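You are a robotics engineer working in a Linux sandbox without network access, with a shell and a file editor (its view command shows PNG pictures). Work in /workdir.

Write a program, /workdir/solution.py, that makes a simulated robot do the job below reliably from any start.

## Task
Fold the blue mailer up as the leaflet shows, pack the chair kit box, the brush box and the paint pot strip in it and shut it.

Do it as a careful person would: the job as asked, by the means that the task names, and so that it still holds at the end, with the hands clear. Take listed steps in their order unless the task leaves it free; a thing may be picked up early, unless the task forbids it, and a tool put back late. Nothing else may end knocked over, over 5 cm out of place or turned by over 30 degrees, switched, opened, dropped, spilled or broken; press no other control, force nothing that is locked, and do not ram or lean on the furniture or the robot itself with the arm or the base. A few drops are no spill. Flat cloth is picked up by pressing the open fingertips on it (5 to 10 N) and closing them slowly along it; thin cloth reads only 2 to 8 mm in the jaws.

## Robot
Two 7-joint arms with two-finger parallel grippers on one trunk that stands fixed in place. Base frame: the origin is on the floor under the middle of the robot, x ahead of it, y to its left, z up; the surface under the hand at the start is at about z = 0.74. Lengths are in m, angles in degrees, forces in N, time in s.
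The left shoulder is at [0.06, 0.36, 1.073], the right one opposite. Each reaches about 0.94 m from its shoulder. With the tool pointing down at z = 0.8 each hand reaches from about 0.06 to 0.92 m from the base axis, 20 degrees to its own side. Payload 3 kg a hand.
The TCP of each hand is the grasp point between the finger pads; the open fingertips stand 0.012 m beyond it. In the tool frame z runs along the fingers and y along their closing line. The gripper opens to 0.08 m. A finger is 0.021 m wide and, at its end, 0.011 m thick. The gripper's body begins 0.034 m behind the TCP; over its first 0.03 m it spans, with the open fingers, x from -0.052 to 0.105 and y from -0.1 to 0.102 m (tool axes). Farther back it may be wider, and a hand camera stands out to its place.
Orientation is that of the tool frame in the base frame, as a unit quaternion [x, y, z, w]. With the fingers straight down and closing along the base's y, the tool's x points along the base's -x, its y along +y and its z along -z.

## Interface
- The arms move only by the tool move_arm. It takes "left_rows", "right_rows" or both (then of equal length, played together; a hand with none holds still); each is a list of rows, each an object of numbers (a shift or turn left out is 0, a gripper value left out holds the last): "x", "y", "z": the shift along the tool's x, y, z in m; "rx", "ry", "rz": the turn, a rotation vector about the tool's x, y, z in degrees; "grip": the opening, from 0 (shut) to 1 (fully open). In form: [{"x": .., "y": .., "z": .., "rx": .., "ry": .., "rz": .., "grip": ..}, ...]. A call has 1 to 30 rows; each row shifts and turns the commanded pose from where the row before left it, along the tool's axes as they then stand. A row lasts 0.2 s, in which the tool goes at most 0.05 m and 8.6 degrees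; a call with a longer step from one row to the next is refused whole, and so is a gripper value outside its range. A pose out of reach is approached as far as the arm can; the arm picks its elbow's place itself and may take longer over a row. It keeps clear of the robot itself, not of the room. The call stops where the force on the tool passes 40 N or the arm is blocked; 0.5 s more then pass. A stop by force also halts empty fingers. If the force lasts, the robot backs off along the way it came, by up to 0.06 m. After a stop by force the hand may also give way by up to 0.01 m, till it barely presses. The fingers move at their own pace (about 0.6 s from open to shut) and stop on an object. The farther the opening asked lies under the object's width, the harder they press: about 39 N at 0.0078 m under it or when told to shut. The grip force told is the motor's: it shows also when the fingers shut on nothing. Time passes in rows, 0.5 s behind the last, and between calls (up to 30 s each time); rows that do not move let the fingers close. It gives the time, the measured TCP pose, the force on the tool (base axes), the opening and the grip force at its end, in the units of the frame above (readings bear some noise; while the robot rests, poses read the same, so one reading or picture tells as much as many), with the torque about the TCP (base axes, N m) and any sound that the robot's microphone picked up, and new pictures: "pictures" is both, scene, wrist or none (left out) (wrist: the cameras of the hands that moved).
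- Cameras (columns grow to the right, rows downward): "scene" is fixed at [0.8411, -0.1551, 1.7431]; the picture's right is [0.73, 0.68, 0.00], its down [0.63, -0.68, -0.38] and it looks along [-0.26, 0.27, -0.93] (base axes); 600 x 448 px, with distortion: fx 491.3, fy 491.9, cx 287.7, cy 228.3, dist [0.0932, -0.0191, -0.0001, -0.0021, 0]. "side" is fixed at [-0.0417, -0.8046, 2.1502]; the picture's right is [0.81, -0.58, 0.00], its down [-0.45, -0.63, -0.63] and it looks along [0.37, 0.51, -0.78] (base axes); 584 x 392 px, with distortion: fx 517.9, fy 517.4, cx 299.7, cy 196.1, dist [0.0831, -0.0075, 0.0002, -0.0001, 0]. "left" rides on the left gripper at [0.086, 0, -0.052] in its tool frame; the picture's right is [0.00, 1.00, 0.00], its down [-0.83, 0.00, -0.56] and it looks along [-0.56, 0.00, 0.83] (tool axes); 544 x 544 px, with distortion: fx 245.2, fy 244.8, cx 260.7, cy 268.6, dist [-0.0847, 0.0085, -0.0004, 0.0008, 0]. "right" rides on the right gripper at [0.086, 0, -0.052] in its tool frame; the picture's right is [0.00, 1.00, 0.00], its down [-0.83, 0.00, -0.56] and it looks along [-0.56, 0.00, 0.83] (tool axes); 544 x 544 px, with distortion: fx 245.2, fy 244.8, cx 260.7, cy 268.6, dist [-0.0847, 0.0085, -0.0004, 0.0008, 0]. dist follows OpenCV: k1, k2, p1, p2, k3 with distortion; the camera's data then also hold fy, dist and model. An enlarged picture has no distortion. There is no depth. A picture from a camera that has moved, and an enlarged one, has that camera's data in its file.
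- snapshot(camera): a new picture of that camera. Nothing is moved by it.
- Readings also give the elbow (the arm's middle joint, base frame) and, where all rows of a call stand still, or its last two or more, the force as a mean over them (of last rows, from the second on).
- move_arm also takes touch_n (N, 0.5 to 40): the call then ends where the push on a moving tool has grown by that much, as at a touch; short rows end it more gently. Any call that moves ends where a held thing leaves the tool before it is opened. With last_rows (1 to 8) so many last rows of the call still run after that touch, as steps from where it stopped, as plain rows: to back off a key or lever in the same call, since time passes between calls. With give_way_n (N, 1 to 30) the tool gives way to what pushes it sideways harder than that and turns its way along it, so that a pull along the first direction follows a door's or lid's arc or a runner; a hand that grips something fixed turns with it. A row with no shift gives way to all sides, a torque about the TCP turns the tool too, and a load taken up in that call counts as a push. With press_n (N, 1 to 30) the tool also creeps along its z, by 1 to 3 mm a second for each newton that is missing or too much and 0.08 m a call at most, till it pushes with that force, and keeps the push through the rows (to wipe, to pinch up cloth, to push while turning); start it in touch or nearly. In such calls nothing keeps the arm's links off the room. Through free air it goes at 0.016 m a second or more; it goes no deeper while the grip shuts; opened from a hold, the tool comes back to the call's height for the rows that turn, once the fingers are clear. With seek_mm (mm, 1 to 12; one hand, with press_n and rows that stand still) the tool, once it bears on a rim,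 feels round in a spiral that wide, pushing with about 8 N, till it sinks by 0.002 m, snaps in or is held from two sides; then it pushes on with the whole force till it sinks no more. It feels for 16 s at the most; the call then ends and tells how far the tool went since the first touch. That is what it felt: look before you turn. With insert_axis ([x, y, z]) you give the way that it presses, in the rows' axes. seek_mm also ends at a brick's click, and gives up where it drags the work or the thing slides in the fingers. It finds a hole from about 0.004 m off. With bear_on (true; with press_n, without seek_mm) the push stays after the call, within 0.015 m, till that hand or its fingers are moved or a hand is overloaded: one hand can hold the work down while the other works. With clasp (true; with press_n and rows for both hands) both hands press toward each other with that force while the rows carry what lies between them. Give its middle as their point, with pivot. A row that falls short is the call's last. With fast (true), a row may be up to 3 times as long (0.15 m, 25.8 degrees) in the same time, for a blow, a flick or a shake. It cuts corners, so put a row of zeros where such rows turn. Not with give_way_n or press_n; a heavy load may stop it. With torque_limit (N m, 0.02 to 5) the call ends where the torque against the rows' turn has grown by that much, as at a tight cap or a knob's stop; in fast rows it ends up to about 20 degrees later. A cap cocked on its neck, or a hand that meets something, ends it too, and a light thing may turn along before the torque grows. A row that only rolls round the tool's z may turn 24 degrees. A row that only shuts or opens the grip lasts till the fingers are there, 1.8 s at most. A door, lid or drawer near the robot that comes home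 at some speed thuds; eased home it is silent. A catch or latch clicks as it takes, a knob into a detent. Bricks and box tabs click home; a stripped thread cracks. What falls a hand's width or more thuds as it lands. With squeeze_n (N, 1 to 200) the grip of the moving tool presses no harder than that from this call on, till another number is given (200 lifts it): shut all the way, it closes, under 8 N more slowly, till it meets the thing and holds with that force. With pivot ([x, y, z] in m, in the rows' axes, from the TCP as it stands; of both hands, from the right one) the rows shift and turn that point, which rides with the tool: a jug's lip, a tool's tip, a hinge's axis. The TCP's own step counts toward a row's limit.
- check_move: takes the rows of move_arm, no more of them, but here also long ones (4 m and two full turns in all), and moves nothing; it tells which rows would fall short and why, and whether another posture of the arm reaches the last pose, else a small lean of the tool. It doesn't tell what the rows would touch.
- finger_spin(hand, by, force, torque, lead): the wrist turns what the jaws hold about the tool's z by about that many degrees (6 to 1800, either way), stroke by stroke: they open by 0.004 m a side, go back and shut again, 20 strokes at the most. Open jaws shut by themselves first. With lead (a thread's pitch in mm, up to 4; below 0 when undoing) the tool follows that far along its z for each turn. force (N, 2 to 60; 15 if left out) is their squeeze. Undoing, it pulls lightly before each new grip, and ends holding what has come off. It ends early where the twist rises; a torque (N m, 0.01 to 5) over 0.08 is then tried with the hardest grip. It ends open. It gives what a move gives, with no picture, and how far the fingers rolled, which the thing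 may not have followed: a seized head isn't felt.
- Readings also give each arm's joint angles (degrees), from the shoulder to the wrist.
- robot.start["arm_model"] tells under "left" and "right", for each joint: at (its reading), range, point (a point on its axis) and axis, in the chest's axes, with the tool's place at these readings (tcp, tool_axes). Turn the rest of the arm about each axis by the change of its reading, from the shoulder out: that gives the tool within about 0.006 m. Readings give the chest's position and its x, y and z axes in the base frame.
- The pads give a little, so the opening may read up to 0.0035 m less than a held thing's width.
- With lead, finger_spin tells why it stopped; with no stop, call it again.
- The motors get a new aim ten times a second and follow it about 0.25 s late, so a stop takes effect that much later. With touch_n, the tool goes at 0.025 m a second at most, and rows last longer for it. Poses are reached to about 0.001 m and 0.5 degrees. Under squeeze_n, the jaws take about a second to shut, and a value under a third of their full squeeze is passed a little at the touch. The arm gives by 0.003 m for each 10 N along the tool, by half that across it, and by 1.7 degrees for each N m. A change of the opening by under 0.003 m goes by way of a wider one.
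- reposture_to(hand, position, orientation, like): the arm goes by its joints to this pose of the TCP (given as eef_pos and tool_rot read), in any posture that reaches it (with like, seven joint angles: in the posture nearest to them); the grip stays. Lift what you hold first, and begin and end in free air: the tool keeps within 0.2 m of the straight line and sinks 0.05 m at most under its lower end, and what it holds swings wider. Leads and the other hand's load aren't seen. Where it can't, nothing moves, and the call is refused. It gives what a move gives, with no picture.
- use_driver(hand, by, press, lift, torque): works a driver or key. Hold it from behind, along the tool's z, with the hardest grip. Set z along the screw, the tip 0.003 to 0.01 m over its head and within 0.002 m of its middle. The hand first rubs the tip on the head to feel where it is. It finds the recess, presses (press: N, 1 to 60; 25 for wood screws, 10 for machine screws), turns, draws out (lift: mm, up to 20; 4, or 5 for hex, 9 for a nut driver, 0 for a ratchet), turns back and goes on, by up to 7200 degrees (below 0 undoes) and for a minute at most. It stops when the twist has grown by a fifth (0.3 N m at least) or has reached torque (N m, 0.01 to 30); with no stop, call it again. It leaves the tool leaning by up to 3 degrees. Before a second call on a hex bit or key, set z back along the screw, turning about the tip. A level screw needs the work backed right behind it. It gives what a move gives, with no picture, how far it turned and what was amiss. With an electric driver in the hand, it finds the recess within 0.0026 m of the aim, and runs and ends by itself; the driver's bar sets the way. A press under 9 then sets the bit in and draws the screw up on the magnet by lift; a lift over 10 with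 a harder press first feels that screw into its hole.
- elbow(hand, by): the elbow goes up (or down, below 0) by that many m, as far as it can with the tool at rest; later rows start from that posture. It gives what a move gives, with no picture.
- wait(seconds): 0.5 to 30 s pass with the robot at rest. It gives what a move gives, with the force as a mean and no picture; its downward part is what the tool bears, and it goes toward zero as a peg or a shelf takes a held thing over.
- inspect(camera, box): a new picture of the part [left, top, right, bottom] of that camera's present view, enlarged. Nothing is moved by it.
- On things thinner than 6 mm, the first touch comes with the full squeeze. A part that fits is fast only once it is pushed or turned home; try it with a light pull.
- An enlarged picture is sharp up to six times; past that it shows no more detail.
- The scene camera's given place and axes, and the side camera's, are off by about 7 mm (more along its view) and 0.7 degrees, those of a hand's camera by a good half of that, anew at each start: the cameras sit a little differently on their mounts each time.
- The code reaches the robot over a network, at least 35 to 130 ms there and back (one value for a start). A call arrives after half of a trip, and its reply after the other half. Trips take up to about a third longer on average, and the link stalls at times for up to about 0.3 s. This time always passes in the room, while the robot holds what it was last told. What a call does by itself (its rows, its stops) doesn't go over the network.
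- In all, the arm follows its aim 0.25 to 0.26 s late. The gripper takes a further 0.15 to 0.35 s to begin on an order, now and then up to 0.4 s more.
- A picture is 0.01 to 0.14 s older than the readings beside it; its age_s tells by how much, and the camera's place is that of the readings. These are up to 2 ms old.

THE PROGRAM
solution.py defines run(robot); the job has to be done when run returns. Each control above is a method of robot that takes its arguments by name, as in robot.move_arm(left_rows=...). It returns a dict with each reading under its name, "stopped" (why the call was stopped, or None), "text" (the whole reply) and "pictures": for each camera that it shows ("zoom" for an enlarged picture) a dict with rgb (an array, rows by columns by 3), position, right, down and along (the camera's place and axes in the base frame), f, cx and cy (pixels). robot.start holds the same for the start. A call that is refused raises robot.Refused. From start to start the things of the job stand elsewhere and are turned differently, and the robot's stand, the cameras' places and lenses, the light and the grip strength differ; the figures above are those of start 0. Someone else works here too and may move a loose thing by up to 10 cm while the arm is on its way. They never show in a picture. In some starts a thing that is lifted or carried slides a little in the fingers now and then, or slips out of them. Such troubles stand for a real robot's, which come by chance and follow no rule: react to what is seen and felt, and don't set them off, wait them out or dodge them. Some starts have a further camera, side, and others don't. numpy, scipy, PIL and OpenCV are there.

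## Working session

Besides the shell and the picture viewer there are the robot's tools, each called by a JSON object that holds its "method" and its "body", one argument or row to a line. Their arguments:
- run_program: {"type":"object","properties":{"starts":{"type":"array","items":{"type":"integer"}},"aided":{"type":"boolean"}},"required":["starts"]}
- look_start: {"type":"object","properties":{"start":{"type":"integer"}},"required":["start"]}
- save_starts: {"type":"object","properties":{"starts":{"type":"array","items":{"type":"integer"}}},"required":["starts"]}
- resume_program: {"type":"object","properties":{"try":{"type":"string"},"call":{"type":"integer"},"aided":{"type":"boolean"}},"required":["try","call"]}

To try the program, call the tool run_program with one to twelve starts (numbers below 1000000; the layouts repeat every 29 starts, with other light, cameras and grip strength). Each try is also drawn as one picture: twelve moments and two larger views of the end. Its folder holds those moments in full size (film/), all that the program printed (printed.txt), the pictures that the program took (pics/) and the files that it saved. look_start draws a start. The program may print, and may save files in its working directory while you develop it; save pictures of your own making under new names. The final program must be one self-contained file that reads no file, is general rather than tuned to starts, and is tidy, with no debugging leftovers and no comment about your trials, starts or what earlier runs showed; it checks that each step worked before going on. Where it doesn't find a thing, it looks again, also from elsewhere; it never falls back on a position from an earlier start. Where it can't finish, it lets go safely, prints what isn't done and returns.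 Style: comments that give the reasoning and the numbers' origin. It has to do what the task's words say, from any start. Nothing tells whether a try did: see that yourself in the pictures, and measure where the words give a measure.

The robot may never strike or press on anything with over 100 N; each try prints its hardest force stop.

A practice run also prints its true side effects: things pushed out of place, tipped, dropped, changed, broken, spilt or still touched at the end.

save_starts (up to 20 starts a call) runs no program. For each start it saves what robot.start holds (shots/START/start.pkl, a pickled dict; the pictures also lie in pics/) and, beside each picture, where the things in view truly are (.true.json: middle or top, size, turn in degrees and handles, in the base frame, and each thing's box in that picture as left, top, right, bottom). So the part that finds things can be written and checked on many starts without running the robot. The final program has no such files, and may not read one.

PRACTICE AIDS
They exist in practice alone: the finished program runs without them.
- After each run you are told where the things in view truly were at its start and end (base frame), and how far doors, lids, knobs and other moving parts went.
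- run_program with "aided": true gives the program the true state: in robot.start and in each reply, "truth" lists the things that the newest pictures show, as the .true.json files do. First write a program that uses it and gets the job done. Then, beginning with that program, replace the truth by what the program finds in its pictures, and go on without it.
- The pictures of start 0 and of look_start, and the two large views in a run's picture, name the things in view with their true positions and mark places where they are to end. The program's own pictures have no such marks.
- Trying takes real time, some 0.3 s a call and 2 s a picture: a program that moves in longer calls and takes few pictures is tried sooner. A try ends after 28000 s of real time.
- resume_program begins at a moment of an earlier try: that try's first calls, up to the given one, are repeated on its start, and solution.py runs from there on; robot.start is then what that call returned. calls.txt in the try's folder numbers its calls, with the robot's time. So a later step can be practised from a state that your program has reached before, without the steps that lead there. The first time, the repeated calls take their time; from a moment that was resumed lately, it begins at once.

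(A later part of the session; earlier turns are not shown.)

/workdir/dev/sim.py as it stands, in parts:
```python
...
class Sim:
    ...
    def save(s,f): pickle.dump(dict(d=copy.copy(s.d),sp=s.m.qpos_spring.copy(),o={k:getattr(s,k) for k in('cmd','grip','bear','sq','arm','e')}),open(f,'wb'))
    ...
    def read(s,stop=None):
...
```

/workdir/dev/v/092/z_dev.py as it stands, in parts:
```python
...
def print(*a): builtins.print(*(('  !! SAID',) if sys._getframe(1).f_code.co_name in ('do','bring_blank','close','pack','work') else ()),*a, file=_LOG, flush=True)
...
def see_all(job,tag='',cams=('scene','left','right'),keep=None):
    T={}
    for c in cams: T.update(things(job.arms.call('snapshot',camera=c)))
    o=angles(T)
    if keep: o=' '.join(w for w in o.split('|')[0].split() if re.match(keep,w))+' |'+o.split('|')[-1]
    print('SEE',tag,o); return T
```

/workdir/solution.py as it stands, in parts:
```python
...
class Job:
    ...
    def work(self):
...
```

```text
truly, at the end (base frame, m): blue mailer middle [0.527, 0.117, 0.741], turned -90.0 degrees; chair kit box middle [0.53, 0.118, 0.751], turned -90.0 degrees; blue mailer inside top [0.531, 0.117, 0.743], turned -90.0 degrees; brush box middle [0.527, 0.118, 0.767], turned -90.0 degrees; paint pot strip middle [0.528, 0.117, 0.783], turned -90.0 degrees; blue mailer right wall top middle [0.528, 0.032, 0.808], turned to 94.1 degrees (shut 90.0, open 0.0); blue mailer left wall top middle [0.527, 0.203, 0.808], turned to 92.4 degrees (shut 90.0, open 0.0); blue mailer right lid wing middle [0.531, 0.042, 0.783], turned to 93.0 degrees (shut 90.0, open 0.0); blue mailer left lid wing middle [0.531, 0.193, 0.783], turned to 94.2 degrees (shut 90.0, open 0.0); blue mailer right front ear middle [0.496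, 0.032, 0.775], turned to 89.4 degrees (shut 90.0, open 0.0); blue mailer left front ear middle [0.495, 0.202, 0.775], turned to 89.4 degrees (shut 90.0, open 0.0); blue mailer right outer wall middle [0.528, 0.029, 0.775], turned to 89.6 degrees (shut 90.0, open 0.0); blue mailer left outer wall middle [0.527, 0.206, 0.775], turned to 89.6 degrees (shut 90.0, open 0.0); blue mailer right inner wall middle [0.528, 0.036, 0.775], turned to 85.3 degrees (shut 90.0, open 0.0); blue mailer left inner wall middle [0.527, 0.199, 0.776], turned to 87.0 degrees (shut 90.0, open 0.0); blue mailer lid middle [0.53, 0.117, 0.807], turned to 92.1 degrees (shut 90.0, open 0.0)
truly, parts that move: blue mailer left back ear turns from 90 (shut) to 0 (open) degrees: 0 at the start, -0.8 to 90.2 on the way, 89.4 at the end; blue mailer left outer wall turns from 90 (shut) to 0 (open) degrees: -0 at the start, -0.1 to 90.4 on the way, 89.6 at the end; blue mailer left wall top turns from 90 (shut) to 0 (open) degrees: -0 at the start, -12.4 to 95.8 on the way, 92.4 at the end; blue mailer left inner wall turns from 90 (shut) to 0 (open) degrees: -0 at the start, -37.5 to 110.3 on the way, 87 at the end; blue mailer left lid wing turns from 90 (shut) to 0 (open) degrees: 0 at the start, -2.5 to 172 on the way, 94.2 at the end; blue mailer back wall turns from 90 (shut) to 0 (open) degrees: -0 at the start, -0 to 135.1 on the way, 89.1 at the end; blue mailer left front ear turns from 90 (shut) to 0 (open) degrees: -0 at the start, -34.7 to 90 on the way, 89.4 at the end; blue mailer right inner wall turns from 90 (shut) to 0 (open) degrees: -0 at the start, -0 to 112.9 on the way, 85.3 at the end
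Packing: the chair kit box has slipped out.
The mailer is folded, packed and shut.

start 92: the program ran to its end; ended at 733 s after 368 calls; force stops 0; side effects: none; picture: runs/092_start92/film.png
truly, at the start (base frame, m): blue mailer middle [0.578, 0.139, 0.741], turned -59.0 degrees; chair kit box middle [0.707, -0.154, 0.76], turned -175.0 degrees; blue mailer inside top [0.581, 0.141, 0.743], turned -59.0 degrees; brush box middle [0.714, -0.239, 0.76], turned -175.0 degrees; paint pot strip middle [0.72, -0.313, 0.76], turned -175.0 degrees; blue mailer left front ear middle [0.451, 0.188, 0.741], turned to -0.0 degrees (shut 90.0, open 0.0); blue mailer front wall middle [0.505, 0.095, 0.741], turned to 0.0 degrees (shut 90.0, open 0.0); blue mailer left outer wall middle [0.515, 0.244, 0.741], turned to -0.0 degrees (shut 90.0, open 0.0); blue mailer left wall top middle [0.496, 0.275, 0.741], turned to -0.0 degrees (shut 90.0, open 0.0); blue mailer left inner wall middle [0.478, 0.306, 0.741], turned to -0.0 degrees (shut 90.0, open 0.0); blue mailer left back ear middle [0.594, 0.274, 0.741], turned to 0.0 degrees (shut 90.0, open 0.0); blue mailer back wall middle [0.651, 0.183, 0.741], turned to -0.0 degrees (shut 90.0, open 0.0); blue mailer right front ear middle [0.562, 0.004, 0.741], turned to -0.0 degrees (shut 90.0, open 0.0); blue mailer right outer wall middle [0.641, 0.034, 0.741], turned to -0.0 degrees (shut 90.0, open 0.0); blue mailer right back ear middle [0.705, 0.09, 0.741], turned to 0.0 degrees (shut 90.0, open 0.0); blue mailer left lid wing middle [0.67, 0.313, 0.741], turned to 0.0 degrees (shut 90.0, open 0.0)
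truly, at the end (base frame, m): blue mailer middle [0.538, 0.13, 0.741], turned -91.0 degrees; chair kit box middle [0.542, 0.132, 0.751], turned -91.0 degrees; blue mailer inside top [0.542, 0.13, 0.743], turned -91.0 degrees; brush box middle [0.542, 0.131, 0.767], turned -91.0 degrees; paint pot strip middle [0.543, 0.13, 0.783], turned -91.0 degrees; blue mailer right wall top middle [0.537, 0.045, 0.808], turned to 94.2 degrees (shut 90.0, open 0.0); blue mailer left wall top middle [0.539, 0.215, 0.808], turned to 92.4 degrees (shut 90.0, open 0.0); blue mailer right lid wing middle [0.538, 0.054, 0.782], turned to 92.7 degrees (shut 90.0, open 0.0); blue mailer left lid wing middle [0.54, 0.205, 0.782], turned to 93.7 degrees (shut 90.0, open 0.0); blue mailer right front ear middle [0.505, 0.045, 0.775], turned to 89.4 degrees (shut 90.0, open 0.0); blue mailer right outer wall middle [0.537, 0.042, 0.775], turned to 89.6 degrees (shut 90.0, open 0.0); blue mailer right inner wall middle [0.537, 0.049, 0.775], turned to 85.2 degrees (shut 90.0, open 0.0); blue mailer lid middle [0.538, 0.13, 0.807], turned to 90.6 degrees (shut 90.0, open 0.0); blue mailer left outer wall middle [0.539, 0.219, 0.775], turned to 89.6 degrees (shut 90.0, open 0.0); blue mailer left front ear middle [0.507, 0.216, 0.775], turned to 89.4 degrees (shut 90.0, open 0.0); blue mailer left inner wall middle [0.539, 0.211, 0.776], turned to 87.0 degrees (shut 90.0, open 0.0)
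truly, parts that move: blue mailer left front ear turns from 90 (shut) to 0 (open) degrees: -0 at the start, -32.9 to 90.1 on the way, 89.4 at the end; blue mailer front wall turns from 90 (shut) to 0 (open) degrees: 0 at the start, -13.3 to 150.8 on the way, 84.9 at the end; blue mailer left outer wall turns from 90 (shut) to 0 (open) degrees: -0 at the start, -0.1 to 90.4 on the way, 89.6 at the end; blue mailer left wall top turns from 90 (shut) to 0 (open) degrees: -0 at the start, -0 to 94.7 on the way, 92.4 at the end; blue mailer left inner wall turns from 90 (shut) to 0 (open) degrees: -0 at the start, -0 to 110.6 on the way, 87 at the end; blue mailer left back ear turns from 90 (shut) to 0 (open) degrees: 0 at the start, -1.3 to 91.8 on the way, 89.4 at the end; blue mailer back wall turns from 90 (shut) to 0 (open) degrees: -0 at the start, -0 to 135.6 on the way, 91.1 at the end; blue mailer right front ear turns from 90 (shut) to 0 (open) degrees: -0 at the start, -32.9 to 90.4 on the way, 89.4 at the end
Packing: the chair kit box lay too near to another thing.
The mailer is folded, packed and shut.

start 93: the program ran to its end; ended at 733 s after 364 calls; force stops 0; side effects: none; picture: runs/092_start93/film.png
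truly, at the start (base frame, m): blue mailer middle [0.583, 0.299, 0.741], turned -120.0 degrees; chair kit box middle [0.639, -0.038, 0.76], turned 86.0 degrees; blue mailer inside top [0.587, 0.297, 0.743], turned -120.0 degrees; brush box middle [0.554, -0.032, 0.76], turned 86.0 degrees; paint pot strip middle [0.479, -0.026, 0.76], turned 86.0 degrees; blue mailer left front ear middle [0.566, 0.434, 0.741], turned to -0.0 degrees (shut 90.0, open 0.0); blue mailer front wall middle [0.51, 0.342, 0.741], turned to 0.0 degrees (shut 90.0, open 0.0); blue mailer left outer wall middle [0.645, 0.404, 0.741], turned to -0.0 degrees (shut 90.0, open 0.0); blue mailer left wall top middle [0.664, 0.436, 0.741], turned to -0.0 degrees (shut 90.0, open 0.0); blue mailer right front ear middle [0.457, 0.248, 0.741], turned to -0.0 degrees (shut 90.0, open 0.0); blue mailer left inner wall middle [0.682, 0.467, 0.741], turned to -0.0 degrees (shut 90.0, open 0.0); blue mailer left back ear middle [0.71, 0.35, 0.741], turned to 0.0 degrees (shut 90.0, open 0.0); blue mailer back wall middle [0.657, 0.256, 0.741], turned to -0.0 degrees (shut 90.0, open 0.0); blue mailer right outer wall middle [0.522, 0.194, 0.741], turned to -0.0 degrees (shut 90.0, open 0.0); packing board middle [0.554, -0.032, 0.746], turned 86.0 degrees; blue mailer right wall top middle [0.503, 0.162, 0.741], turned to -0.0 degrees (shut 90.0, open 0.0)
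truly, at the end (base frame, m): blue mailer middle [0.51, 0.234, 0.741], turned -89.0 degrees; chair kit box middle [0.514, 0.235, 0.751], turned 91.0 degrees; blue mailer inside top [0.514, 0.234, 0.743], turned -89.0 degrees; brush box middle [0.511, 0.233, 0.767], turned 91.0 degrees; paint pot strip middle [0.512, 0.233, 0.783], turned 91.0 degrees; blue mailer left wall top middle [0.509, 0.319, 0.808], turned to 92.7 degrees (shut 90.0, open 0.0); blue mailer right wall top middle [0.512, 0.148, 0.808], turned to 92.1 degrees (shut 90.0, open 0.0); blue mailer left lid wing middle [0.513, 0.309, 0.782], turned to 93.8 degrees (shut 90.0, open 0.0); blue mailer right lid wing middle [0.515, 0.158, 0.782], turned to 92.8 degrees (shut 90.0, open 0.0); blue mailer left outer wall middle [0.509, 0.322, 0.775], turned to 89.6 degrees (shut 90.0, open 0.0); blue mailer left front ear middle [0.478, 0.318, 0.775], turned to 89.4 degrees (shut 90.0, open 0.0); blue mailer left inner wall middle [0.509, 0.315, 0.776], turned to 86.7 degrees (shut 90.0, open 0.0); blue mailer right outer wall middle [0.512, 0.145, 0.775], turned to 89.6 degrees (shut 90.0, open 0.0); blue mailer right front ear middle [0.48, 0.148, 0.775], turned to 89.4 degrees (shut 90.0, open 0.0); blue mailer right inner wall middle [0.512, 0.152, 0.776], turned to 87.3 degrees (shut 90.0, open 0.0); blue mailer lid middle [0.513, 0.234, 0.807], turned to 92.4 degrees (shut 90.0, open 0.0)
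truly, parts that move: blue mailer left front ear turns from 90 (shut) to 0 (open) degrees: -0 at the start, -37.3 to 90.1 on the way, 89.4 at the end; blue mailer front wall turns from 90 (shut) to 0 (open) degrees: 0 at the start, -14.4 to 152 on the way, 85.3 at the end; blue mailer left outer wall turns from 90 (shut) to 0 (open) degrees: -0 at the start, -0.1 to 90.4 on the way, 89.6 at the end; blue mailer left wall top turns from 90 (shut) to 0 (open) degrees: -0 at the start, -0 to 95.5 on the way, 92.7 at the end; blue mailer right front ear turns from 90 (shut) to 0 (open) degrees: -0 at the start, -37.3 to 90.8 on the way, 89.4 at the end; blue mailer left inner wall turns from 90 (shut) to 0 (open) degrees: -0 at the start, -0 to 109.8 on the way, 86.7 at the end; blue mailer left back ear turns from 90 (shut) to 0 (open) degrees: 0 at the start, -0.9 to 91.5 on the way, 89.4 at the end; blue mailer back wall turns from 90 (shut) to 0 (open) degrees: -0 at the start, -0 to 135.2 on the way, 89.5 at the end
The mailer is folded, packed and shut.

start 95: the program ran to its end; ended at 756 s after 371 calls; force stops 0; side effects: none; picture: runs/092_start95/film.png
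truly, at the start (base frame, m): blue mailer middle [0.461, 0.179, 0.741], turned -105.0 degrees; chair kit box middle [0.566, -0.146, 0.76], turned 142.0 degrees; blue mailer inside top [0.465, 0.178, 0.743], turned -105.0 degrees; brush box middle [0.514, -0.212, 0.76], turned 142.0 degrees; paint pot strip middle [0.467, -0.271, 0.76], turned 142.0 degrees; blue mailer left lid wing middle [0.65, 0.233, 0.741], turned to 0.0 degrees (shut 90.0, open 0.0); blue mailer left back ear middle [0.57, 0.261, 0.741], turned to 0.0 degrees (shut 90.0, open 0.0); blue mailer lid middle [0.624, 0.135, 0.741], turned to -0.0 degrees (shut 90.0, open 0.0); packing board middle [0.514, -0.212, 0.746], turned 142.0 degrees; blue mailer back wall middle [0.544, 0.157, 0.741], turned to -0.0 degrees (shut 90.0, open 0.0); blue mailer tuck flap middle [0.701, 0.115, 0.741], turned to -0.0 degrees (shut 90.0, open 0.0); blue mailer left outer wall middle [0.493, 0.297, 0.741], turned to -0.0 degrees (shut 90.0, open 0.0); blue mailer left wall top middle [0.502, 0.332, 0.741], turned to -0.0 degrees (shut 90.0, open 0.0); blue mailer left inner wall middle [0.512, 0.367, 0.741], turned to -0.0 degrees (shut 90.0, open 0.0); mailer leaflet middle [0.91, 0.141, 0.873], turned -85.0 degrees; blue mailer right lid wing middle [0.597, 0.037, 0.741], turned to 0.0 degrees (shut 90.0, open 0.0)
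truly, at the end (base frame, m): blue mailer middle [0.519, 0.106, 0.741], turned -89.0 degrees; chair kit box middle [0.523, 0.105, 0.751], turned -89.0 degrees; blue mailer inside top [0.523, 0.106, 0.743], turned -89.0 degrees; brush box middle [0.521, 0.106, 0.767], turned -89.0 degrees; paint pot strip middle [0.522, 0.106, 0.783], turned -89.0 degrees; blue mailer right wall top middle [0.52, 0.021, 0.808], turned to 94.3 degrees (shut 90.0, open 0.0); blue mailer left wall top middle [0.518, 0.191, 0.808], turned to 92.1 degrees (shut 90.0, open 0.0); blue mailer right lid wing middle [0.526, 0.03, 0.783], turned to 92.7 degrees (shut 90.0, open 0.0); blue mailer left lid wing middle [0.524, 0.181, 0.783], turned to 93.8 degrees (shut 90.0, open 0.0); blue mailer right front ear middle [0.489, 0.02, 0.775], turned to 89.4 degrees (shut 90.0, open 0.0); blue mailer right outer wall middle [0.521, 0.017, 0.775], turned to 89.6 degrees (shut 90.0, open 0.0); blue mailer right inner wall middle [0.52, 0.024, 0.775], turned to 85.1 degrees (shut 90.0, open 0.0); blue mailer left front ear middle [0.487, 0.191, 0.775], turned to 89.4 degrees (shut 90.0, open 0.0); blue mailer left outer wall middle [0.518, 0.194, 0.775], turned to 89.6 degrees (shut 90.0, open 0.0); blue mailer lid middle [0.524, 0.106, 0.808], turned to 93.8 degrees (shut 90.0, open 0.0); blue mailer left inner wall middle [0.518, 0.187, 0.776], turned to 87.3 degrees (shut 90.0, open 0.0)
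truly, parts that move: blue mailer left lid wing turns from 90 (shut) to 0 (open) degrees: 0 at the start, -1.8 to 172 on the way, 93.8 at the end; blue mailer left back ear turns from 90 (shut) to 0 (open) degrees: 0 at the start, -1 to 90.9 on the way, 89.4 at the end; blue mailer lid turns from 90 (shut) to 0 (open) degrees: -0 at the start, -119.5 to 93.8 on the way, 93.8 at the end; blue mailer back wall turns from 90 (shut) to 0 (open) degrees: -0 at the start, -0 to 135.4 on the way, 87 at the end; blue mailer tuck flap turns from 90 (shut) to 0 (open) degrees: -0 at the start, -23.2 to 110.5 on the way, 85.1 at the end; blue mailer left outer wall turns from 90 (shut) to 0 (open) degrees: -0 at the start, -0.1 to 90.4 on the way, 89.6 at the end; blue mailer left wall top turns from 90 (shut) to 0 (open) degrees: -0 at the start, -0 to 94.5 on the way, 92.1 at the end; blue mailer left inner wall turns from 90 (shut) to 0 (open) degrees: -0 at the start, -0 to 110.2 on the way, 87.3 at the end
The mailer is folded, packed and shut.

start 96: the program ran to its end; ended at 715 s after 363 calls; force stops 0; side effects: none; picture: runs/092_start96/film.png
truly, at the start (base frame, m): blue mailer middle [0.628, 0.235, 0.741], turned -99.0 degrees; chair kit box middle [0.571, -0.101, 0.76], turned -105.0 degrees; blue mailer inside top [0.632, 0.234, 0.743], turned -99.0 degrees; brush box middle [0.653, -0.123, 0.76], turned -105.0 degrees; paint pot strip middle [0.726, -0.143, 0.76], turned -105.0 degrees; blue mailer front wall middle [0.544, 0.248, 0.741], turned to 0.0 degrees (shut 90.0, open 0.0); blue mailer left front ear middle [0.563, 0.354, 0.741], turned to -0.0 degrees (shut 90.0, open 0.0); blue mailer left outer wall middle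 [0.648, 0.355, 0.741], turned to -0.0 degrees (shut 90.0, open 0.0); packing board middle [0.653, -0.123, 0.746], turned -105.0 degrees; blue mailer left wall top middle [0.653, 0.391, 0.741], turned to -0.0 degrees (shut 90.0, open 0.0); blue mailer right front ear middle [0.528, 0.142, 0.741], turned to -0.0 degrees (shut 90.0, open 0.0); blue mailer left inner wall middle [0.659, 0.427, 0.741], turned to -0.0 degrees (shut 90.0, open 0.0); blue mailer back wall middle [0.712, 0.221, 0.741], turned to -0.0 degrees (shut 90.0, open 0.0); blue mailer left back ear middle [0.728, 0.327, 0.741], turned to 0.0 degrees (shut 90.0, open 0.0); blue mailer right outer wall middle [0.608, 0.114, 0.741], turned to -0.0 degrees (shut 90.0, open 0.0); blue mailer right wall top middle [0.602, 0.078, 0.741], turned to -0.0 degrees (shut 90.0, open 0.0)
truly, at the end (base frame, m): blue mailer middle [0.553, 0.164, 0.741], turned -89.0 degrees; chair kit box middle [0.557, 0.166, 0.751], turned -89.0 degrees; blue mailer inside top [0.557, 0.164, 0.743], turned -89.0 degrees; brush box middle [0.555, 0.165, 0.767], turned -89.0 degrees; paint pot strip middle [0.558, 0.165, 0.783], turned -89.0 degrees; blue mailer right wall top middle [0.554, 0.079, 0.808], turned to 92.1 degrees (shut 90.0, open 0.0); blue mailer left wall top middle [0.552, 0.249, 0.809], turned to 89.4 degrees (shut 90.0, open 0.0); blue mailer right lid wing middle [0.561, 0.088, 0.782], turned to 92.7 degrees (shut 90.0, open 0.0); blue mailer left lid wing middle [0.559, 0.239, 0.782], turned to 94.1 degrees (shut 90.0, open 0.0); blue mailer right front ear middle [0.522, 0.078, 0.776], turned to 89.4 degrees (shut 90.0, open 0.0); blue mailer right outer wall middle [0.554, 0.075, 0.775], turned to 89.5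 degrees (shut 90.0, open 0.0); blue mailer right inner wall middle [0.554, 0.082, 0.776], turned to 87.3 degrees (shut 90.0, open 0.0); blue mailer left front ear middle [0.52, 0.249, 0.776], turned to 89.4 degrees (shut 90.0, open 0.0); blue mailer left outer wall middle [0.552, 0.252, 0.775], turned to 89.5 degrees (shut 90.0, open 0.0); blue mailer left inner wall middle [0.552, 0.245, 0.776], turned to 90.0 degrees (shut 90.0, open 0.0); blue mailer lid middle [0.559, 0.164, 0.807], turned to 95.5 degrees (shut 90.0, open 0.0)
truly, parts that move: blue mailer front wall turns from 90 (shut) to 0 (open) degrees: 0 at the start, -15.5 to 149 on the way, 84.2 at the end; blue mailer left front ear turns from 90 (shut) to 0 (open) degrees: -0 at the start, -27 to 90 on the way, 89.4 at the end; blue mailer left outer wall turns from 90 (shut) to 0 (open) degrees: -0 at the start, -0.1 to 90.4 on the way, 89.5 at the end; blue mailer left wall top turns from 90 (shut) to 0 (open) degrees: -0 at the start, -0 to 92 on the way, 89.4 at the end; blue mailer right front ear turns from 90 (shut) to 0 (open) degrees: -0 at the start, -27 to 91.2 on the way, 89.4 at the end; blue mailer left inner wall turns from 90 (shut) to 0 (open) degrees: -0 at the start, -0 to 112.1 on the way, 90 at the end; blue mailer back wall turns from 90 (shut) to 0 (open) degrees: -0 at the start, -0 to 136.2 on the way, 86.1 at the end; blue mailer left back ear turns from 90 (shut) to 0 (open) degrees: 0 at the start, -1.4 to 90.5 on the way, 89.4 at the end
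The mailer is folded, packed and shut.

start 98: the program ran to its end; ended at 753 s after 391 calls; force stops 0; side effects: none; picture: runs/092_start98/film.png
truly, at the start (base frame, m): blue mailer middle [0.726, 0.341, 0.741], turned 142.0 degrees; chair kit box middle [0.662, -0.065, 0.76], turned -171.0 degrees; blue mailer inside top [0.723, 0.338, 0.743], turned 142.0 degrees; brush box middle [0.675, -0.149, 0.76], turned -171.0 degrees; paint pot strip middle [0.687, -0.223, 0.76], turned -171.0 degrees; packing board middle [0.675, -0.149, 0.746], turned -171.0 degrees; blue mailer right lid wing middle [0.542, 0.271, 0.741], turned to 0.0 degrees (shut 90.0, open 0.0); blue mailer right back ear middle [0.589, 0.341, 0.741], turned to 0.0 degrees (shut 90.0, open 0.0); blue mailer tuck flap middle [0.573, 0.145, 0.741], turned to -0.0 degrees (shut 90.0, open 0.0); blue mailer lid middle [0.622, 0.208, 0.741], turned to -0.0 degrees (shut 90.0, open 0.0); blue mailer back wall middle [0.673, 0.274, 0.741], turned to -0.0 degrees (shut 90.0, open 0.0); blue mailer right wall top middle [0.6, 0.439, 0.741], turned to -0.0 degrees (shut 90.0, open 0.0); blue mailer right outer wall middle [0.629, 0.416, 0.741], turned to -0.0 degrees (shut 90.0, open 0.0); blue mailer right inner wall middle [0.572, 0.461, 0.741], turned to -0.0 degrees (shut 90.0, open 0.0); blue mailer left lid wing middle [0.703, 0.146, 0.741], turned to 0.0 degrees (shut 90.0, open 0.0); blue mailer left back ear middle [0.759, 0.209, 0.741], turned to 0.0 degrees (shut 90.0, open 0.0)
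truly, at the end (base frame, m): blue mailer middle [0.555, 0.166, 0.741], turned -89.0 degrees; chair kit box middle [0.559, 0.168, 0.751], turned -89.0 degrees; blue mailer inside top [0.559, 0.166, 0.743], turned -89.0 degrees; brush box middle [0.559, 0.167, 0.767], turned -89.0 degrees; paint pot strip middle [0.559, 0.166, 0.783], turned -89.0 degrees; blue mailer right wall top middle [0.556, 0.081, 0.808], turned to 94.4 degrees (shut 90.0, open 0.0); blue mailer left wall top middle [0.554, 0.251, 0.808], turned to 92.9 degrees (shut 90.0, open 0.0); blue mailer right lid wing middle [0.564, 0.09, 0.783], turned to 93.0 degrees (shut 90.0, open 0.0); blue mailer left lid wing middle [0.562, 0.242, 0.783], turned to 93.7 degrees (shut 90.0, open 0.0); blue mailer right outer wall middle [0.556, 0.078, 0.775], turned to 89.6 degrees (shut 90.0, open 0.0); blue mailer right inner wall middle [0.556, 0.085, 0.775], turned to 85.0 degrees (shut 90.0, open 0.0); blue mailer right front ear middle [0.527, 0.081, 0.774], turned to 89.4 degrees (shut 90.0, open 0.0); blue mailer left outer wall middle [0.554, 0.255, 0.775], turned to 89.6 degrees (shut 90.0, open 0.0); blue mailer lid middle [0.563, 0.166, 0.808], turned to 95.7 degrees (shut 90.0, open 0.0); blue mailer left inner wall middle [0.554, 0.247, 0.776], turned to 86.5 degrees (shut 90.0, open 0.0); blue mailer left front ear middle [0.525, 0.251, 0.774], turned to 89.4 degrees (shut 90.0, open 0.0)
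truly, parts that move: blue mailer right lid wing turns from 90 (shut) to 0 (open) degrees: 0 at the start, -1.1 to 172 on the way, 93 at the end; blue mailer right back ear turns from 90 (shut) to 0 (open) degrees: 0 at the start, -1.4 to 95.9 on the way, 89.4 at the end; blue mailer tuck flap turns from 90 (shut) to 0 (open) degrees: -0 at the start, -15.9 to 106.1 on the way, 83.4 at the end; blue mailer lid turns from 90 (shut) to 0 (open) degrees: -0 at the start, -118.2 to 95.7 on the way, 95.7 at the end; blue mailer back wall turns from 90 (shut) to 0 (open) degrees: -0 at the start, -0 to 135.9 on the way, 85 at the end; blue mailer right wall top turns from 90 (shut) to 0 (open) degrees: -0 at the start, -0 to 98.3 on the way, 94.4 at the end; blue mailer right outer wall turns from 90 (shut) to 0 (open) degrees: -0 at the start, -0.1 to 90.4 on the way, 89.6 at the end; blue mailer right inner wall turns from 90 (shut) to 0 (open) degrees: -0 at the start, -0 to 110 on the way, 85 at the end
The mailer is folded, packed and shut.

start 99: the program ran to its end; ended at 758 s after 373 calls; force stops 0; side effects: none; picture: runs/092_start99/film.png
truly, at the start (base frame, m): blue mailer middle [0.711, 0.182, 0.741], turned 57.0 degrees; chair kit box middle [0.711, -0.38, 0.76], turned -4.0 degrees; blue mailer inside top [0.707, 0.185, 0.743], turned 57.0 degrees; brush box middle [0.716, -0.295, 0.76], turned -4.0 degrees; paint pot strip middle [0.721, -0.221, 0.76], turned -4.0 degrees; blue mailer left back ear middle [0.582, 0.138, 0.741], turned to 0.0 degrees (shut 90.0, open 0.0); blue mailer left lid wing middle [0.515, 0.189, 0.741], turned to 0.0 degrees (shut 90.0, open 0.0); blue mailer back wall middle [0.639, 0.229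, 0.741], turned to -0.0 degrees (shut 90.0, open 0.0); blue mailer lid middle [0.57, 0.274, 0.741], turned to -0.0 degrees (shut 90.0, open 0.0); blue mailer left outer wall middle [0.644, 0.08, 0.741], turned to -0.0 degrees (shut 90.0, open 0.0); blue mailer tuck flap middle [0.503, 0.318, 0.741], turned to -0.0 degrees (shut 90.0, open 0.0); blue mailer left wall top middle [0.624, 0.049, 0.741], turned to -0.0 degrees (shut 90.0, open 0.0); blue mailer right lid wing middle [0.625, 0.359, 0.741], turned to 0.0 degrees (shut 90.0, open 0.0); blue mailer right back ear middle [0.699, 0.318, 0.741], turned to 0.0 degrees (shut 90.0, open 0.0); blue mailer left inner wall middle [0.605, 0.019, 0.741], turned to -0.0 degrees (shut 90.0, open 0.0); blue mailer left front ear middle [0.722, 0.047, 0.741], turned to -0.0 degrees (shut 90.0, open 0.0)
truly, at the end (base frame, m): blue mailer middle [0.549, 0.131, 0.741], turned -89.0 degrees; chair kit box middle [0.552, 0.132, 0.751], turned 91.0 degrees; blue mailer inside top [0.553, 0.131, 0.743], turned -89.0 degrees; brush box middle [0.55, 0.13, 0.767], turned 91.0 degrees; paint pot strip middle [0.55, 0.13, 0.783], turned 91.0 degrees; blue mailer left wall top middle [0.548, 0.216, 0.808], turned to 92.2 degrees (shut 90.0, open 0.0); blue mailer right wall top middle [0.551, 0.046, 0.808], turned to 94.0 degrees (shut 90.0, open 0.0); blue mailer left lid wing middle [0.553, 0.206, 0.782], turned to 94.5 degrees (shut 90.0, open 0.0); blue mailer right lid wing middle [0.556, 0.055, 0.782], turned to 92.5 degrees (shut 90.0, open 0.0); blue mailer left front ear middle [0.516, 0.216, 0.775], turned to 89.4 degrees (shut 90.0, open 0.0); blue mailer right front ear middle [0.519, 0.045, 0.775], turned to 89.4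 degrees (shut 90.0, open 0.0); blue mailer left outer wall middle [0.548, 0.219, 0.775], turned to 89.6 degrees (shut 90.0, open 0.0); blue mailer right outer wall middle [0.551, 0.042, 0.775], turned to 89.6 degrees (shut 90.0, open 0.0); blue mailer left inner wall middle [0.548, 0.212, 0.776], turned to 87.2 degrees (shut 90.0, open 0.0); blue mailer right inner wall middle [0.551, 0.05, 0.775], turned to 85.4 degrees (shut 90.0, open 0.0); blue mailer lid middle [0.553, 0.131, 0.807], turned to 93.9 degrees (shut 90.0, open 0.0)
truly, parts that move: blue mailer left back ear turns from 90 (shut) to 0 (open) degrees: 0 at the start, 0 to 91.7 on the way, 89.4 at the end; blue mailer left lid wing turns from 90 (shut) to 0 (open) degrees: 0 at the start, -1.4 to 172 on the way, 94.5 at the end; blue mailer back wall turns from 90 (shut) to 0 (open) degrees: -0 at the start, -0 to 133.7 on the way, 88 at the end; blue mailer lid turns from 90 (shut) to 0 (open) degrees: -0 at the start, -118.6 to 93.9 on the way, 93.9 at the end; blue mailer left outer wall turns from 90 (shut) to 0 (open) degrees: -0 at the start, -0.1 to 90.4 on the way, 89.6 at the end; blue mailer tuck flap turns from 90 (shut) to 0 (open) degrees: -0 at the start, -21.9 to 107.8 on the way, 85.2 at the end; blue mailer left wall top turns from 90 (shut) to 0 (open) degrees: -0 at the start, -0 to 94.2 on the way, 92.2 at the end; blue mailer right lid wing turns from 90 (shut) to 0 (open) degrees: 0 at the start, -0.2 to 172 on the way, 92.5 at the end
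The mailer is folded, packed and shut.
```

```bash
cd /workdir
python3 -c "
from PIL import Image, ImageDraw
import glob
runs=sorted(glob.glob('runs/092_*'))
W=330
im=Image.new('RGB',(W*6,W*2))
for i,r in enumerate(runs):
    f=sorted(glob.glob(r+'/pics/*_right.png'))[-1]
    t=Image.open(f).crop((130,90,400,360)).resize((W,W),Image.LANCZOS); ImageDraw.Draw(t).text((5,5),r[-2:],fill=(255,0,0))
    im.paste(t,(W*(i%6),W*(i//6)))
im.save('tmp/a.png')
"; ls tmp | grep -i leaf; ls runs/*/pics/*zoom* 2>/dev/null | head
```

```text
(no output)
```

View /workdir/tmp/a.png

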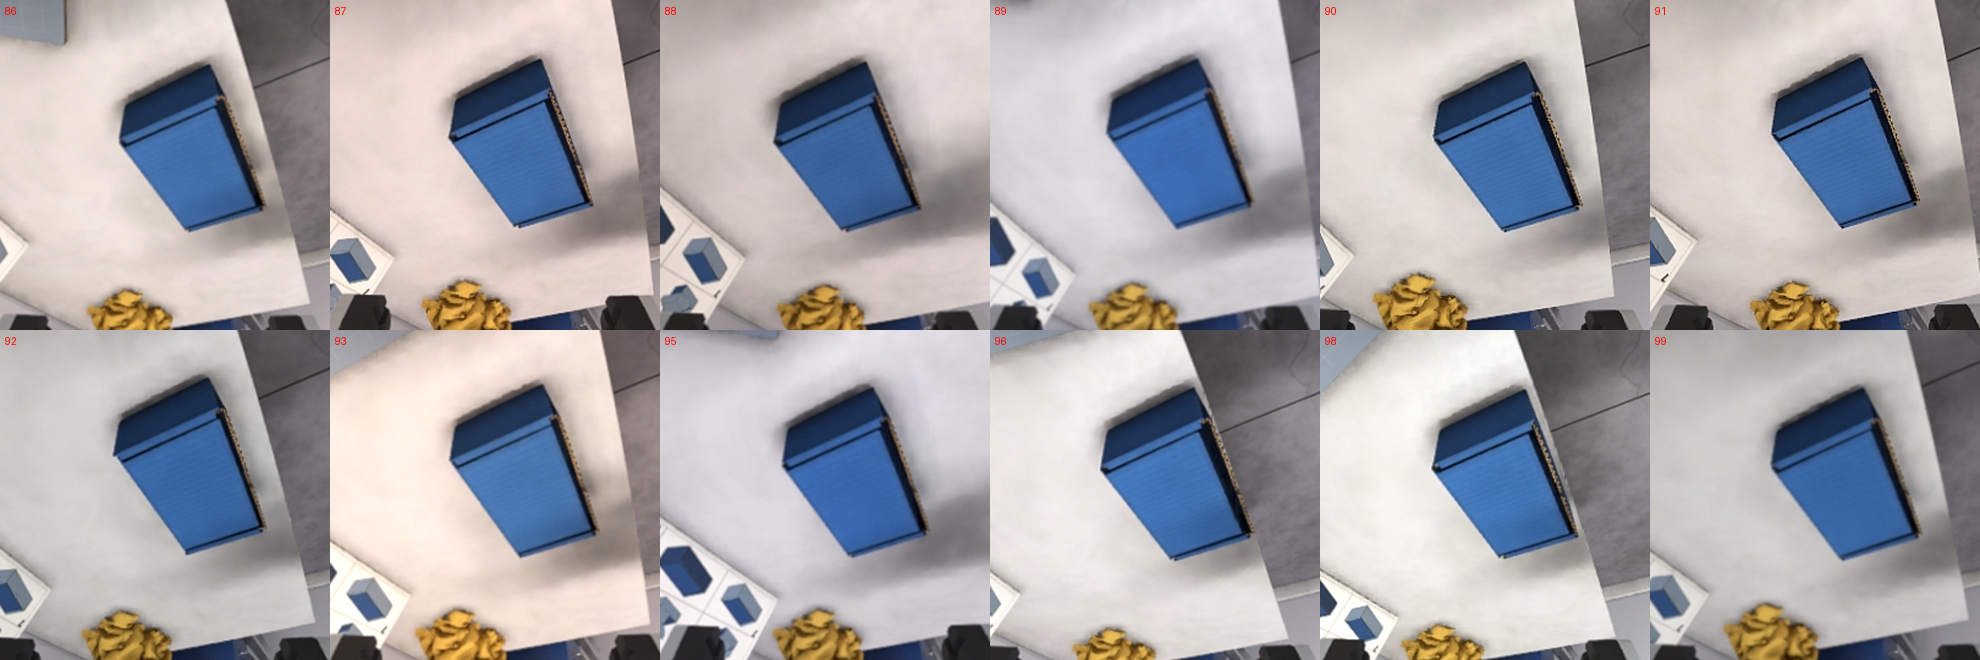

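View /workdir/runs/092_start87/film.png

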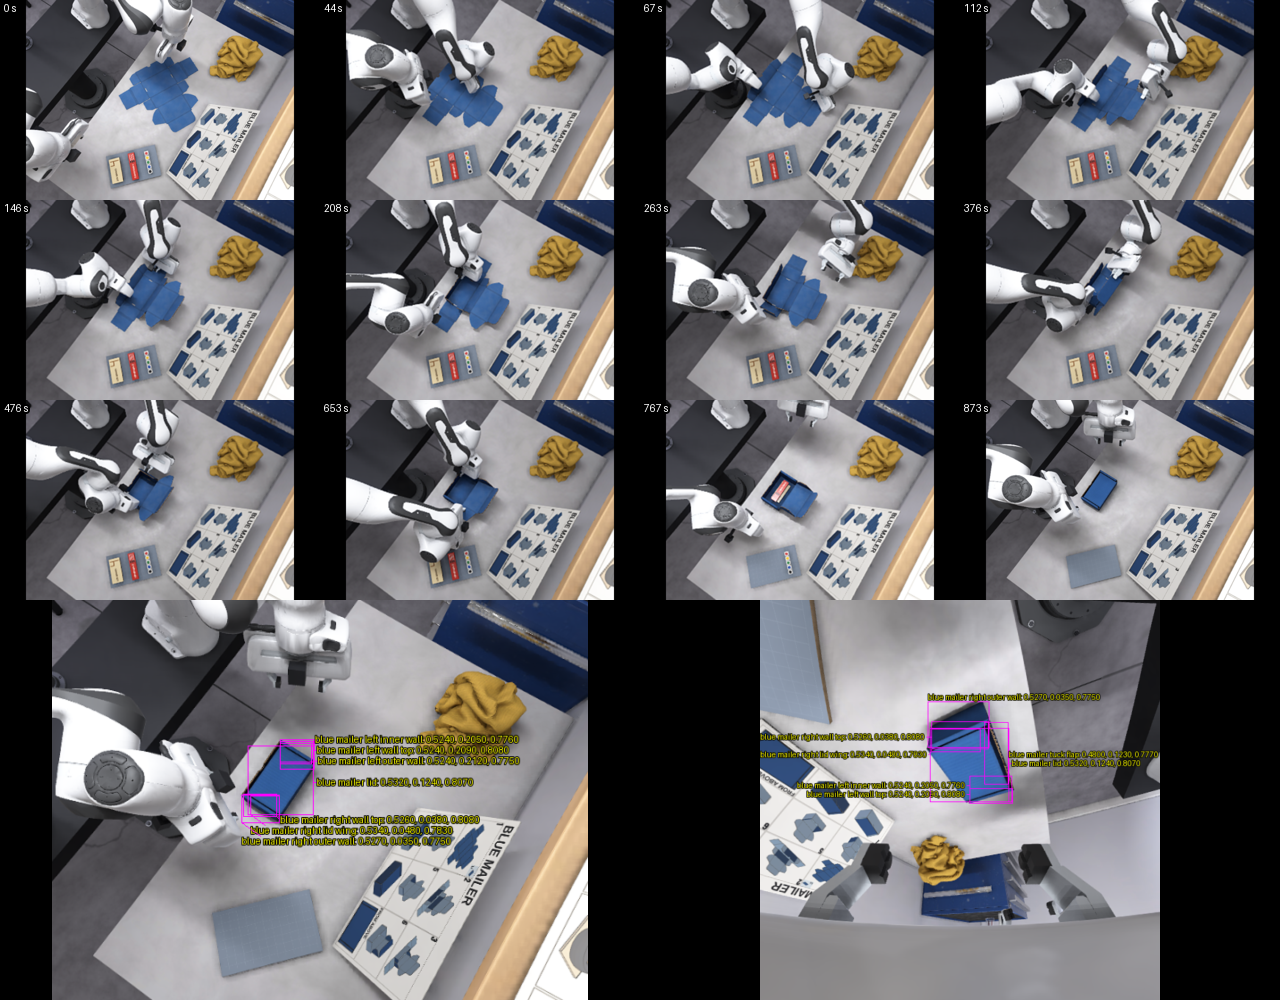

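```bash
cd /workdir; for s in 87 91 98 90; do echo == $s; ls runs/092_start$s/pics | grep png | sed 's/_left.png/L/;s/_right.png/R/' | tr '\n' ' '; echo; done; python3 -c "
from PIL import Image, ImageDraw
import glob
fs=[f for f in sorted(glob.glob('runs/092_start87/pics/*.png')) if 60<int(f.split('/')[-1][:3])<350]
print(len(fs))
W=250
n=8
im=Image.new('RGB',(W*n,W*((len(fs)+n-1)//n)))
for i,f in enumerate(fs):
    t=Image.open(f).crop((90,40,450,400)).resize((W,W),Image.LANCZOS); ImageDraw.Draw(t).text((5,5),f.split('/')[-1][:5],fill=(255,0,0))
    im.paste(t,(W*(i%n),W*(i//n)))
im.save('tmp/a.png')
"
```

```text
== 87
000L 000R 000_scene.png 000_side.png 002L 003R 005L 006R 009L 010R 014L 015R 025L 026R 072L 087L 114L 115R 133R 147R 158L 159R 166R 194L 195R 211L 212R 219R 245L 246R 264L 278L 306L 307R 340L 341R 357L 362L 363R 378R 387L 388R 393R 395R 397R 403R 404L 411R 414R 416R 419R 425R 426L 432R 434R 436R 438R 450R 452R 454R 456R 462R 463L 469R 472L 473R 493L 494R 502L 503R 
== 91
000L 000R 000_scene.png 000_side.png 002L 003R 005L 006R 009L 010R 014L 015R 025L 026R 072L 087L 115L 116R 138R 156R 167L 168R 175R 205L 206R 228L 243L 271L 272R 287L 293L 294R 310R 319L 320R 324R 326R 329R 340R 343R 345R 347R 354R 355L 362R 364R 366R 368R 375R 376L 382R 384R 386R 388R 395R 396L 402R 405L 406R 426L 427R 435L 436R 
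== 98
000L 000R 000_scene.png 000_side.png 002L 003R 006L 007R 009L 010R 014L 015R 026L 027R 031L 032R 043L 044R 049L 050R 061L 062R 105L 120L 148L 149R 166R 185R 196L 197R 204R 233L 234R 255L 268L 296L 297R 312L 317L 318R 334R 344L 345R 350R 352R 354R 360R 361L 368R 371R 373R 375R 381R 382L 388R 390R 392R 394R 401R 402L 408R 411L 412R 432L 433R 441L 442R 
== 90
000L 000R 000_scene.png 000_side.png 002L 003R 006L 007R 009L 010R 014L 015R 025L 026R 067L 083L 112L 113R 131R 145R 151L 152R 159R 189L 190R 208L 222L 249L 250R 266L 271L 272R 288R 293L 294R 299R 301R 303R 309R 310L 318R 320R 322R 324R 330R 331L 338R 340R 342R 344R 350R 351L 358R 361L 362R 382L 383R 391L 392R 
22
```

View /workdir/tmp/a.png

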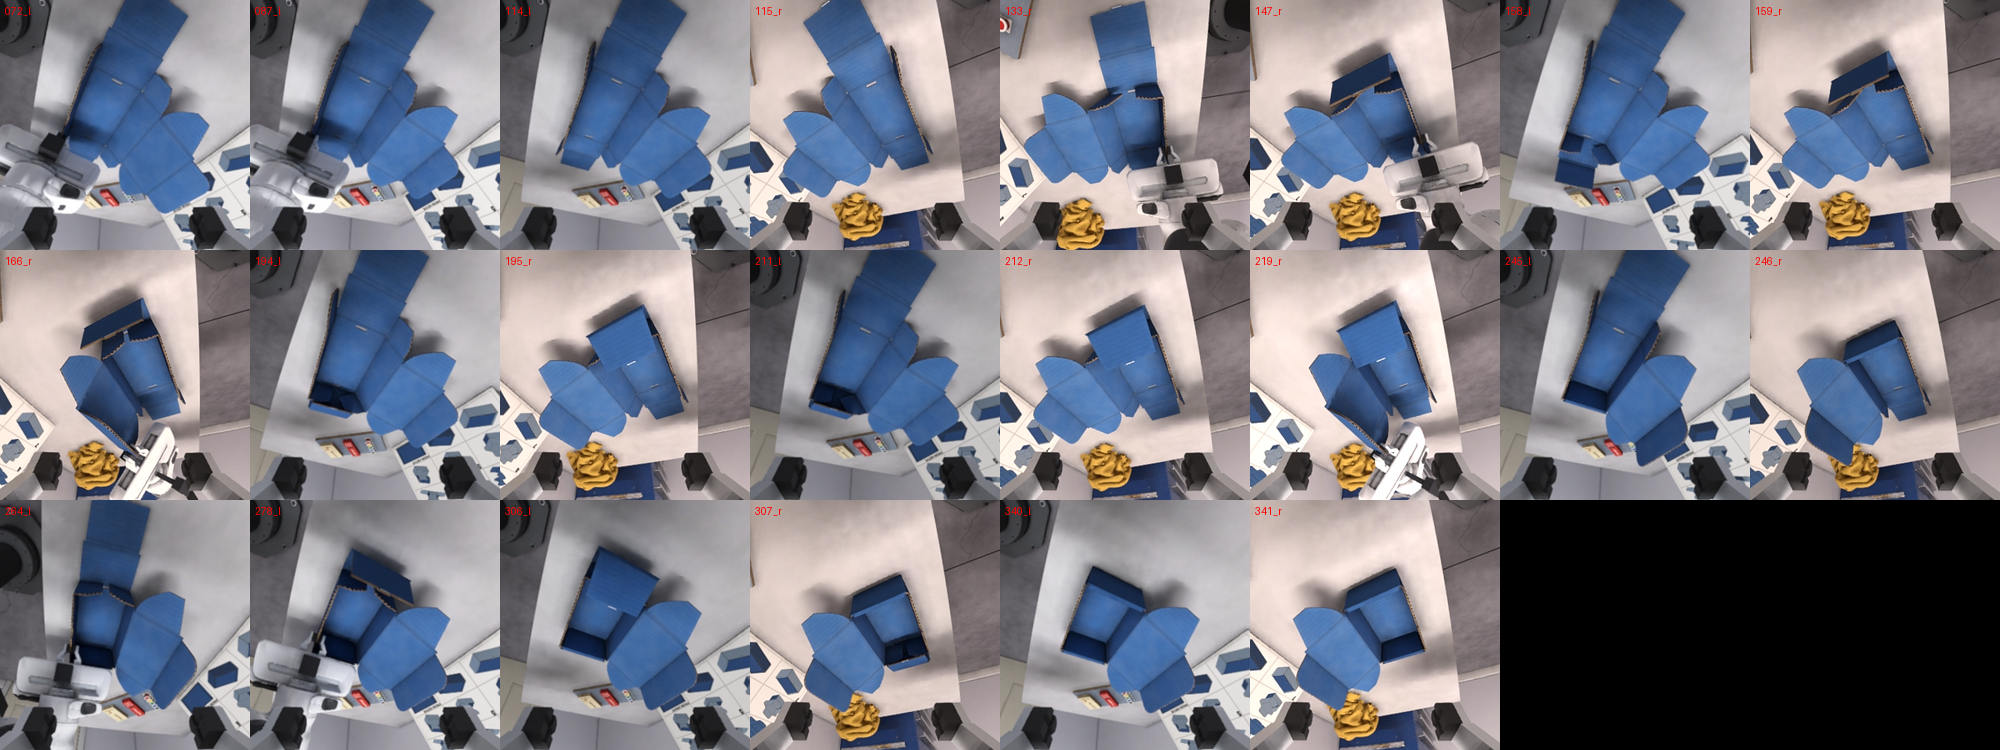

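```bash
cd /workdir; for d in runs/088_* runs/092_*; do echo -n "${d#runs/} "; ls $d/pics | grep png | grep -v ^000 | sed 's/_left.png/L/;s/_right.png/R/' | python3 -c "
import sys
a=[(int(x[:-1]),x[-1]) for x in sys.stdin.read().split()]
o=[];i=0
while i<len(a):
    if i+1<len(a) and a[i][1]=='L' and a[i+1]==(a[i][0]+1,'R'): o.append('B'); i+=2
    else: o.append(a[i][1].lower()); i+=1
print(''.join(o))"; done; cat dev/src/m.py; cat dev/sm
```

```text
088_start65 BBBBBllBrrBrBllBlBrBrrrrlrrrrrrrrrlrrrrrlrBBB
088_start68 BBBBBBBllBrrBrBllBBlBrBrrrrlrrrrrlrrrrrlrBBB
088_start71 BBBBBBBBBllBrrBrBllBlBrBrrrrlrrrrrrrrrlrrrrrlrBBB
088_start74 BBBBBllBrrBrBBrBllBlBrBrrrrlrrrrrlrrrrrlrBBBBB
088_start75 BBBBBllBrrBrBllBlBrBrrrrlrrrrrlrrrrrlrBBB
088_start77 BBBBBllBrrBrBllBlBrBrrrrrrrrlrrrrrlrrrrrrrrrlrBBB
088_start78 BBBBBBBllBrrBrBllBlBrBrrrrlrrrrrlrrrrrlrBBB
088_start79 BBBBBllBrrBrBllBlBrBrrrrlrrrrrrrrrlrrrrrlrBBB
088_start81 BBBBBllBrrBrBllBlBrBrrrrlrrrrrlrrrrrlrBBB
088_start82 BBBBBBBBBBBBBllBrrBrBBrBllBlBrBrrrrlrrrrrlrrrrrlrBBB
088_start83 BBBBBllBrrBrBllBlBrBrrrrlrrrrrlrrrrrlrBBB
088_start84 BBBBBllBrrBrBllBlBrBrrrrlrrrrrlrrrrrlrBBB
092_start86 BlrBBBllBrrBrBllBlBrBrrrrlrrrrrlrrrrrlrBBB
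092_start87 BBBBBllBrrBrBBrBllBBlBrBrrrrlrrrrrlrrrrrrrrrlrBBB
092_start88 BBBBBllBrrBrBllBlBrBrrrrlrrrrrlrrrrrlrBBB
092_start89 BBBBBllBrrBrBllBlBrBrrrrlrrrrrlrrrrrlrBBB
092_start90 BBBBBllBrrBrBllBlBrBrrrrlrrrrrlrrrrrlrBBB
092_start91 BBBBBllBrrBrBllBlBrBrrrrrrrrlrrrrrlrrrrrlrBBB
092_start92 BBBBlrllBrrBrBllBlBrBrrrrrrrrrlrrrrrlrrrrrlrBBB
092_start93 BBBBBllBrrBrBllBlBrBrrrrlrrrrrlrrrrrlrBBB
092_start95 BBBBBllBrrBrBllBlBrBrrrrlrrrrrlrrrrrlrBBB
092_start96 BBBBBllBrrBrBllBlBrBrrrrlrrrrrrrlrrrrrlrBBB
092_start98 BBBBBBBBBllBrrBrBllBlBrBrrrrlrrrrrlrrrrrlrBBB
092_start99 BBBBBBBBBllBrrBrBllBlBrBrrrrlrrrrrlrrrrrlrBBB
def MAIN(job):
    c=things(job.arms.robot.start).get('blue mailer',{}).get('centre',[0,0]); arms=job.arms
    if any(abs(c[0]-x)+abs(c[1]-y)<0.004 for x,y in((0.711,0.182),(0.586,0.059))):
        go=arms.go; n=[0]
        def go2(side,*p,**k):
            if len(p)==32 and sys._getframe(1).f_code.co_name=='raise_walls' and not n[0]:
                n[0]=1; go(side,*p[:12],**k); raise Trouble('on purpose')
            return go(side,*p,**k)
        arms.go=go2
    job.work()
#!/bin/bash
# summary of the runs with this number prefix
for d in /workdir/runs/$1_*; do echo "== $(basename $d)"; grep -E "!!|FAIL|${2:-NOTHING}" $d/log.txt | grep -v -E "heard: (a )?click|is folded|as much as was asked|!! stopped in row [0-9] \(.*left the tool" | sed -E 's/ [A-Z]+=-?[01]( |$)/ /g; s/ \(the readings are.*one//; s/approached as far as the arm can//' | cut -c1-${3:-170}; done
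```

```bash
cd /workdir; cp solution.py tmp/final092.py; cat > dev/src/m.py <<'E'
class Done(Exception): pass
def MAIN(job):
    arms=job.arms; tog=arms.together
    def together(paths,*a,**k):
        r=tog(paths,*a,**k); f=sys._getframe(1); names=[]
        while f: names.append(f.f_code.co_name); f=f.f_back
        if 'roll_side' in names and 'let_go' not in names and 'together' not in names[:1]:
            see_all(job,f'g{arms.reading["left_grasp_force"]:.0f}/{arms.reading["right_grasp_force"]:.0f}',('scene',),r'(L|R)(OW|WT|IW|FE|BE)|FW|BW')
        return r
    arms.together=together
    def stop(): raise Done()
    job.fold_wings=stop
    job.work()
E
dev/build vision m.py | grep -v unused
```

```text
(no output)
```

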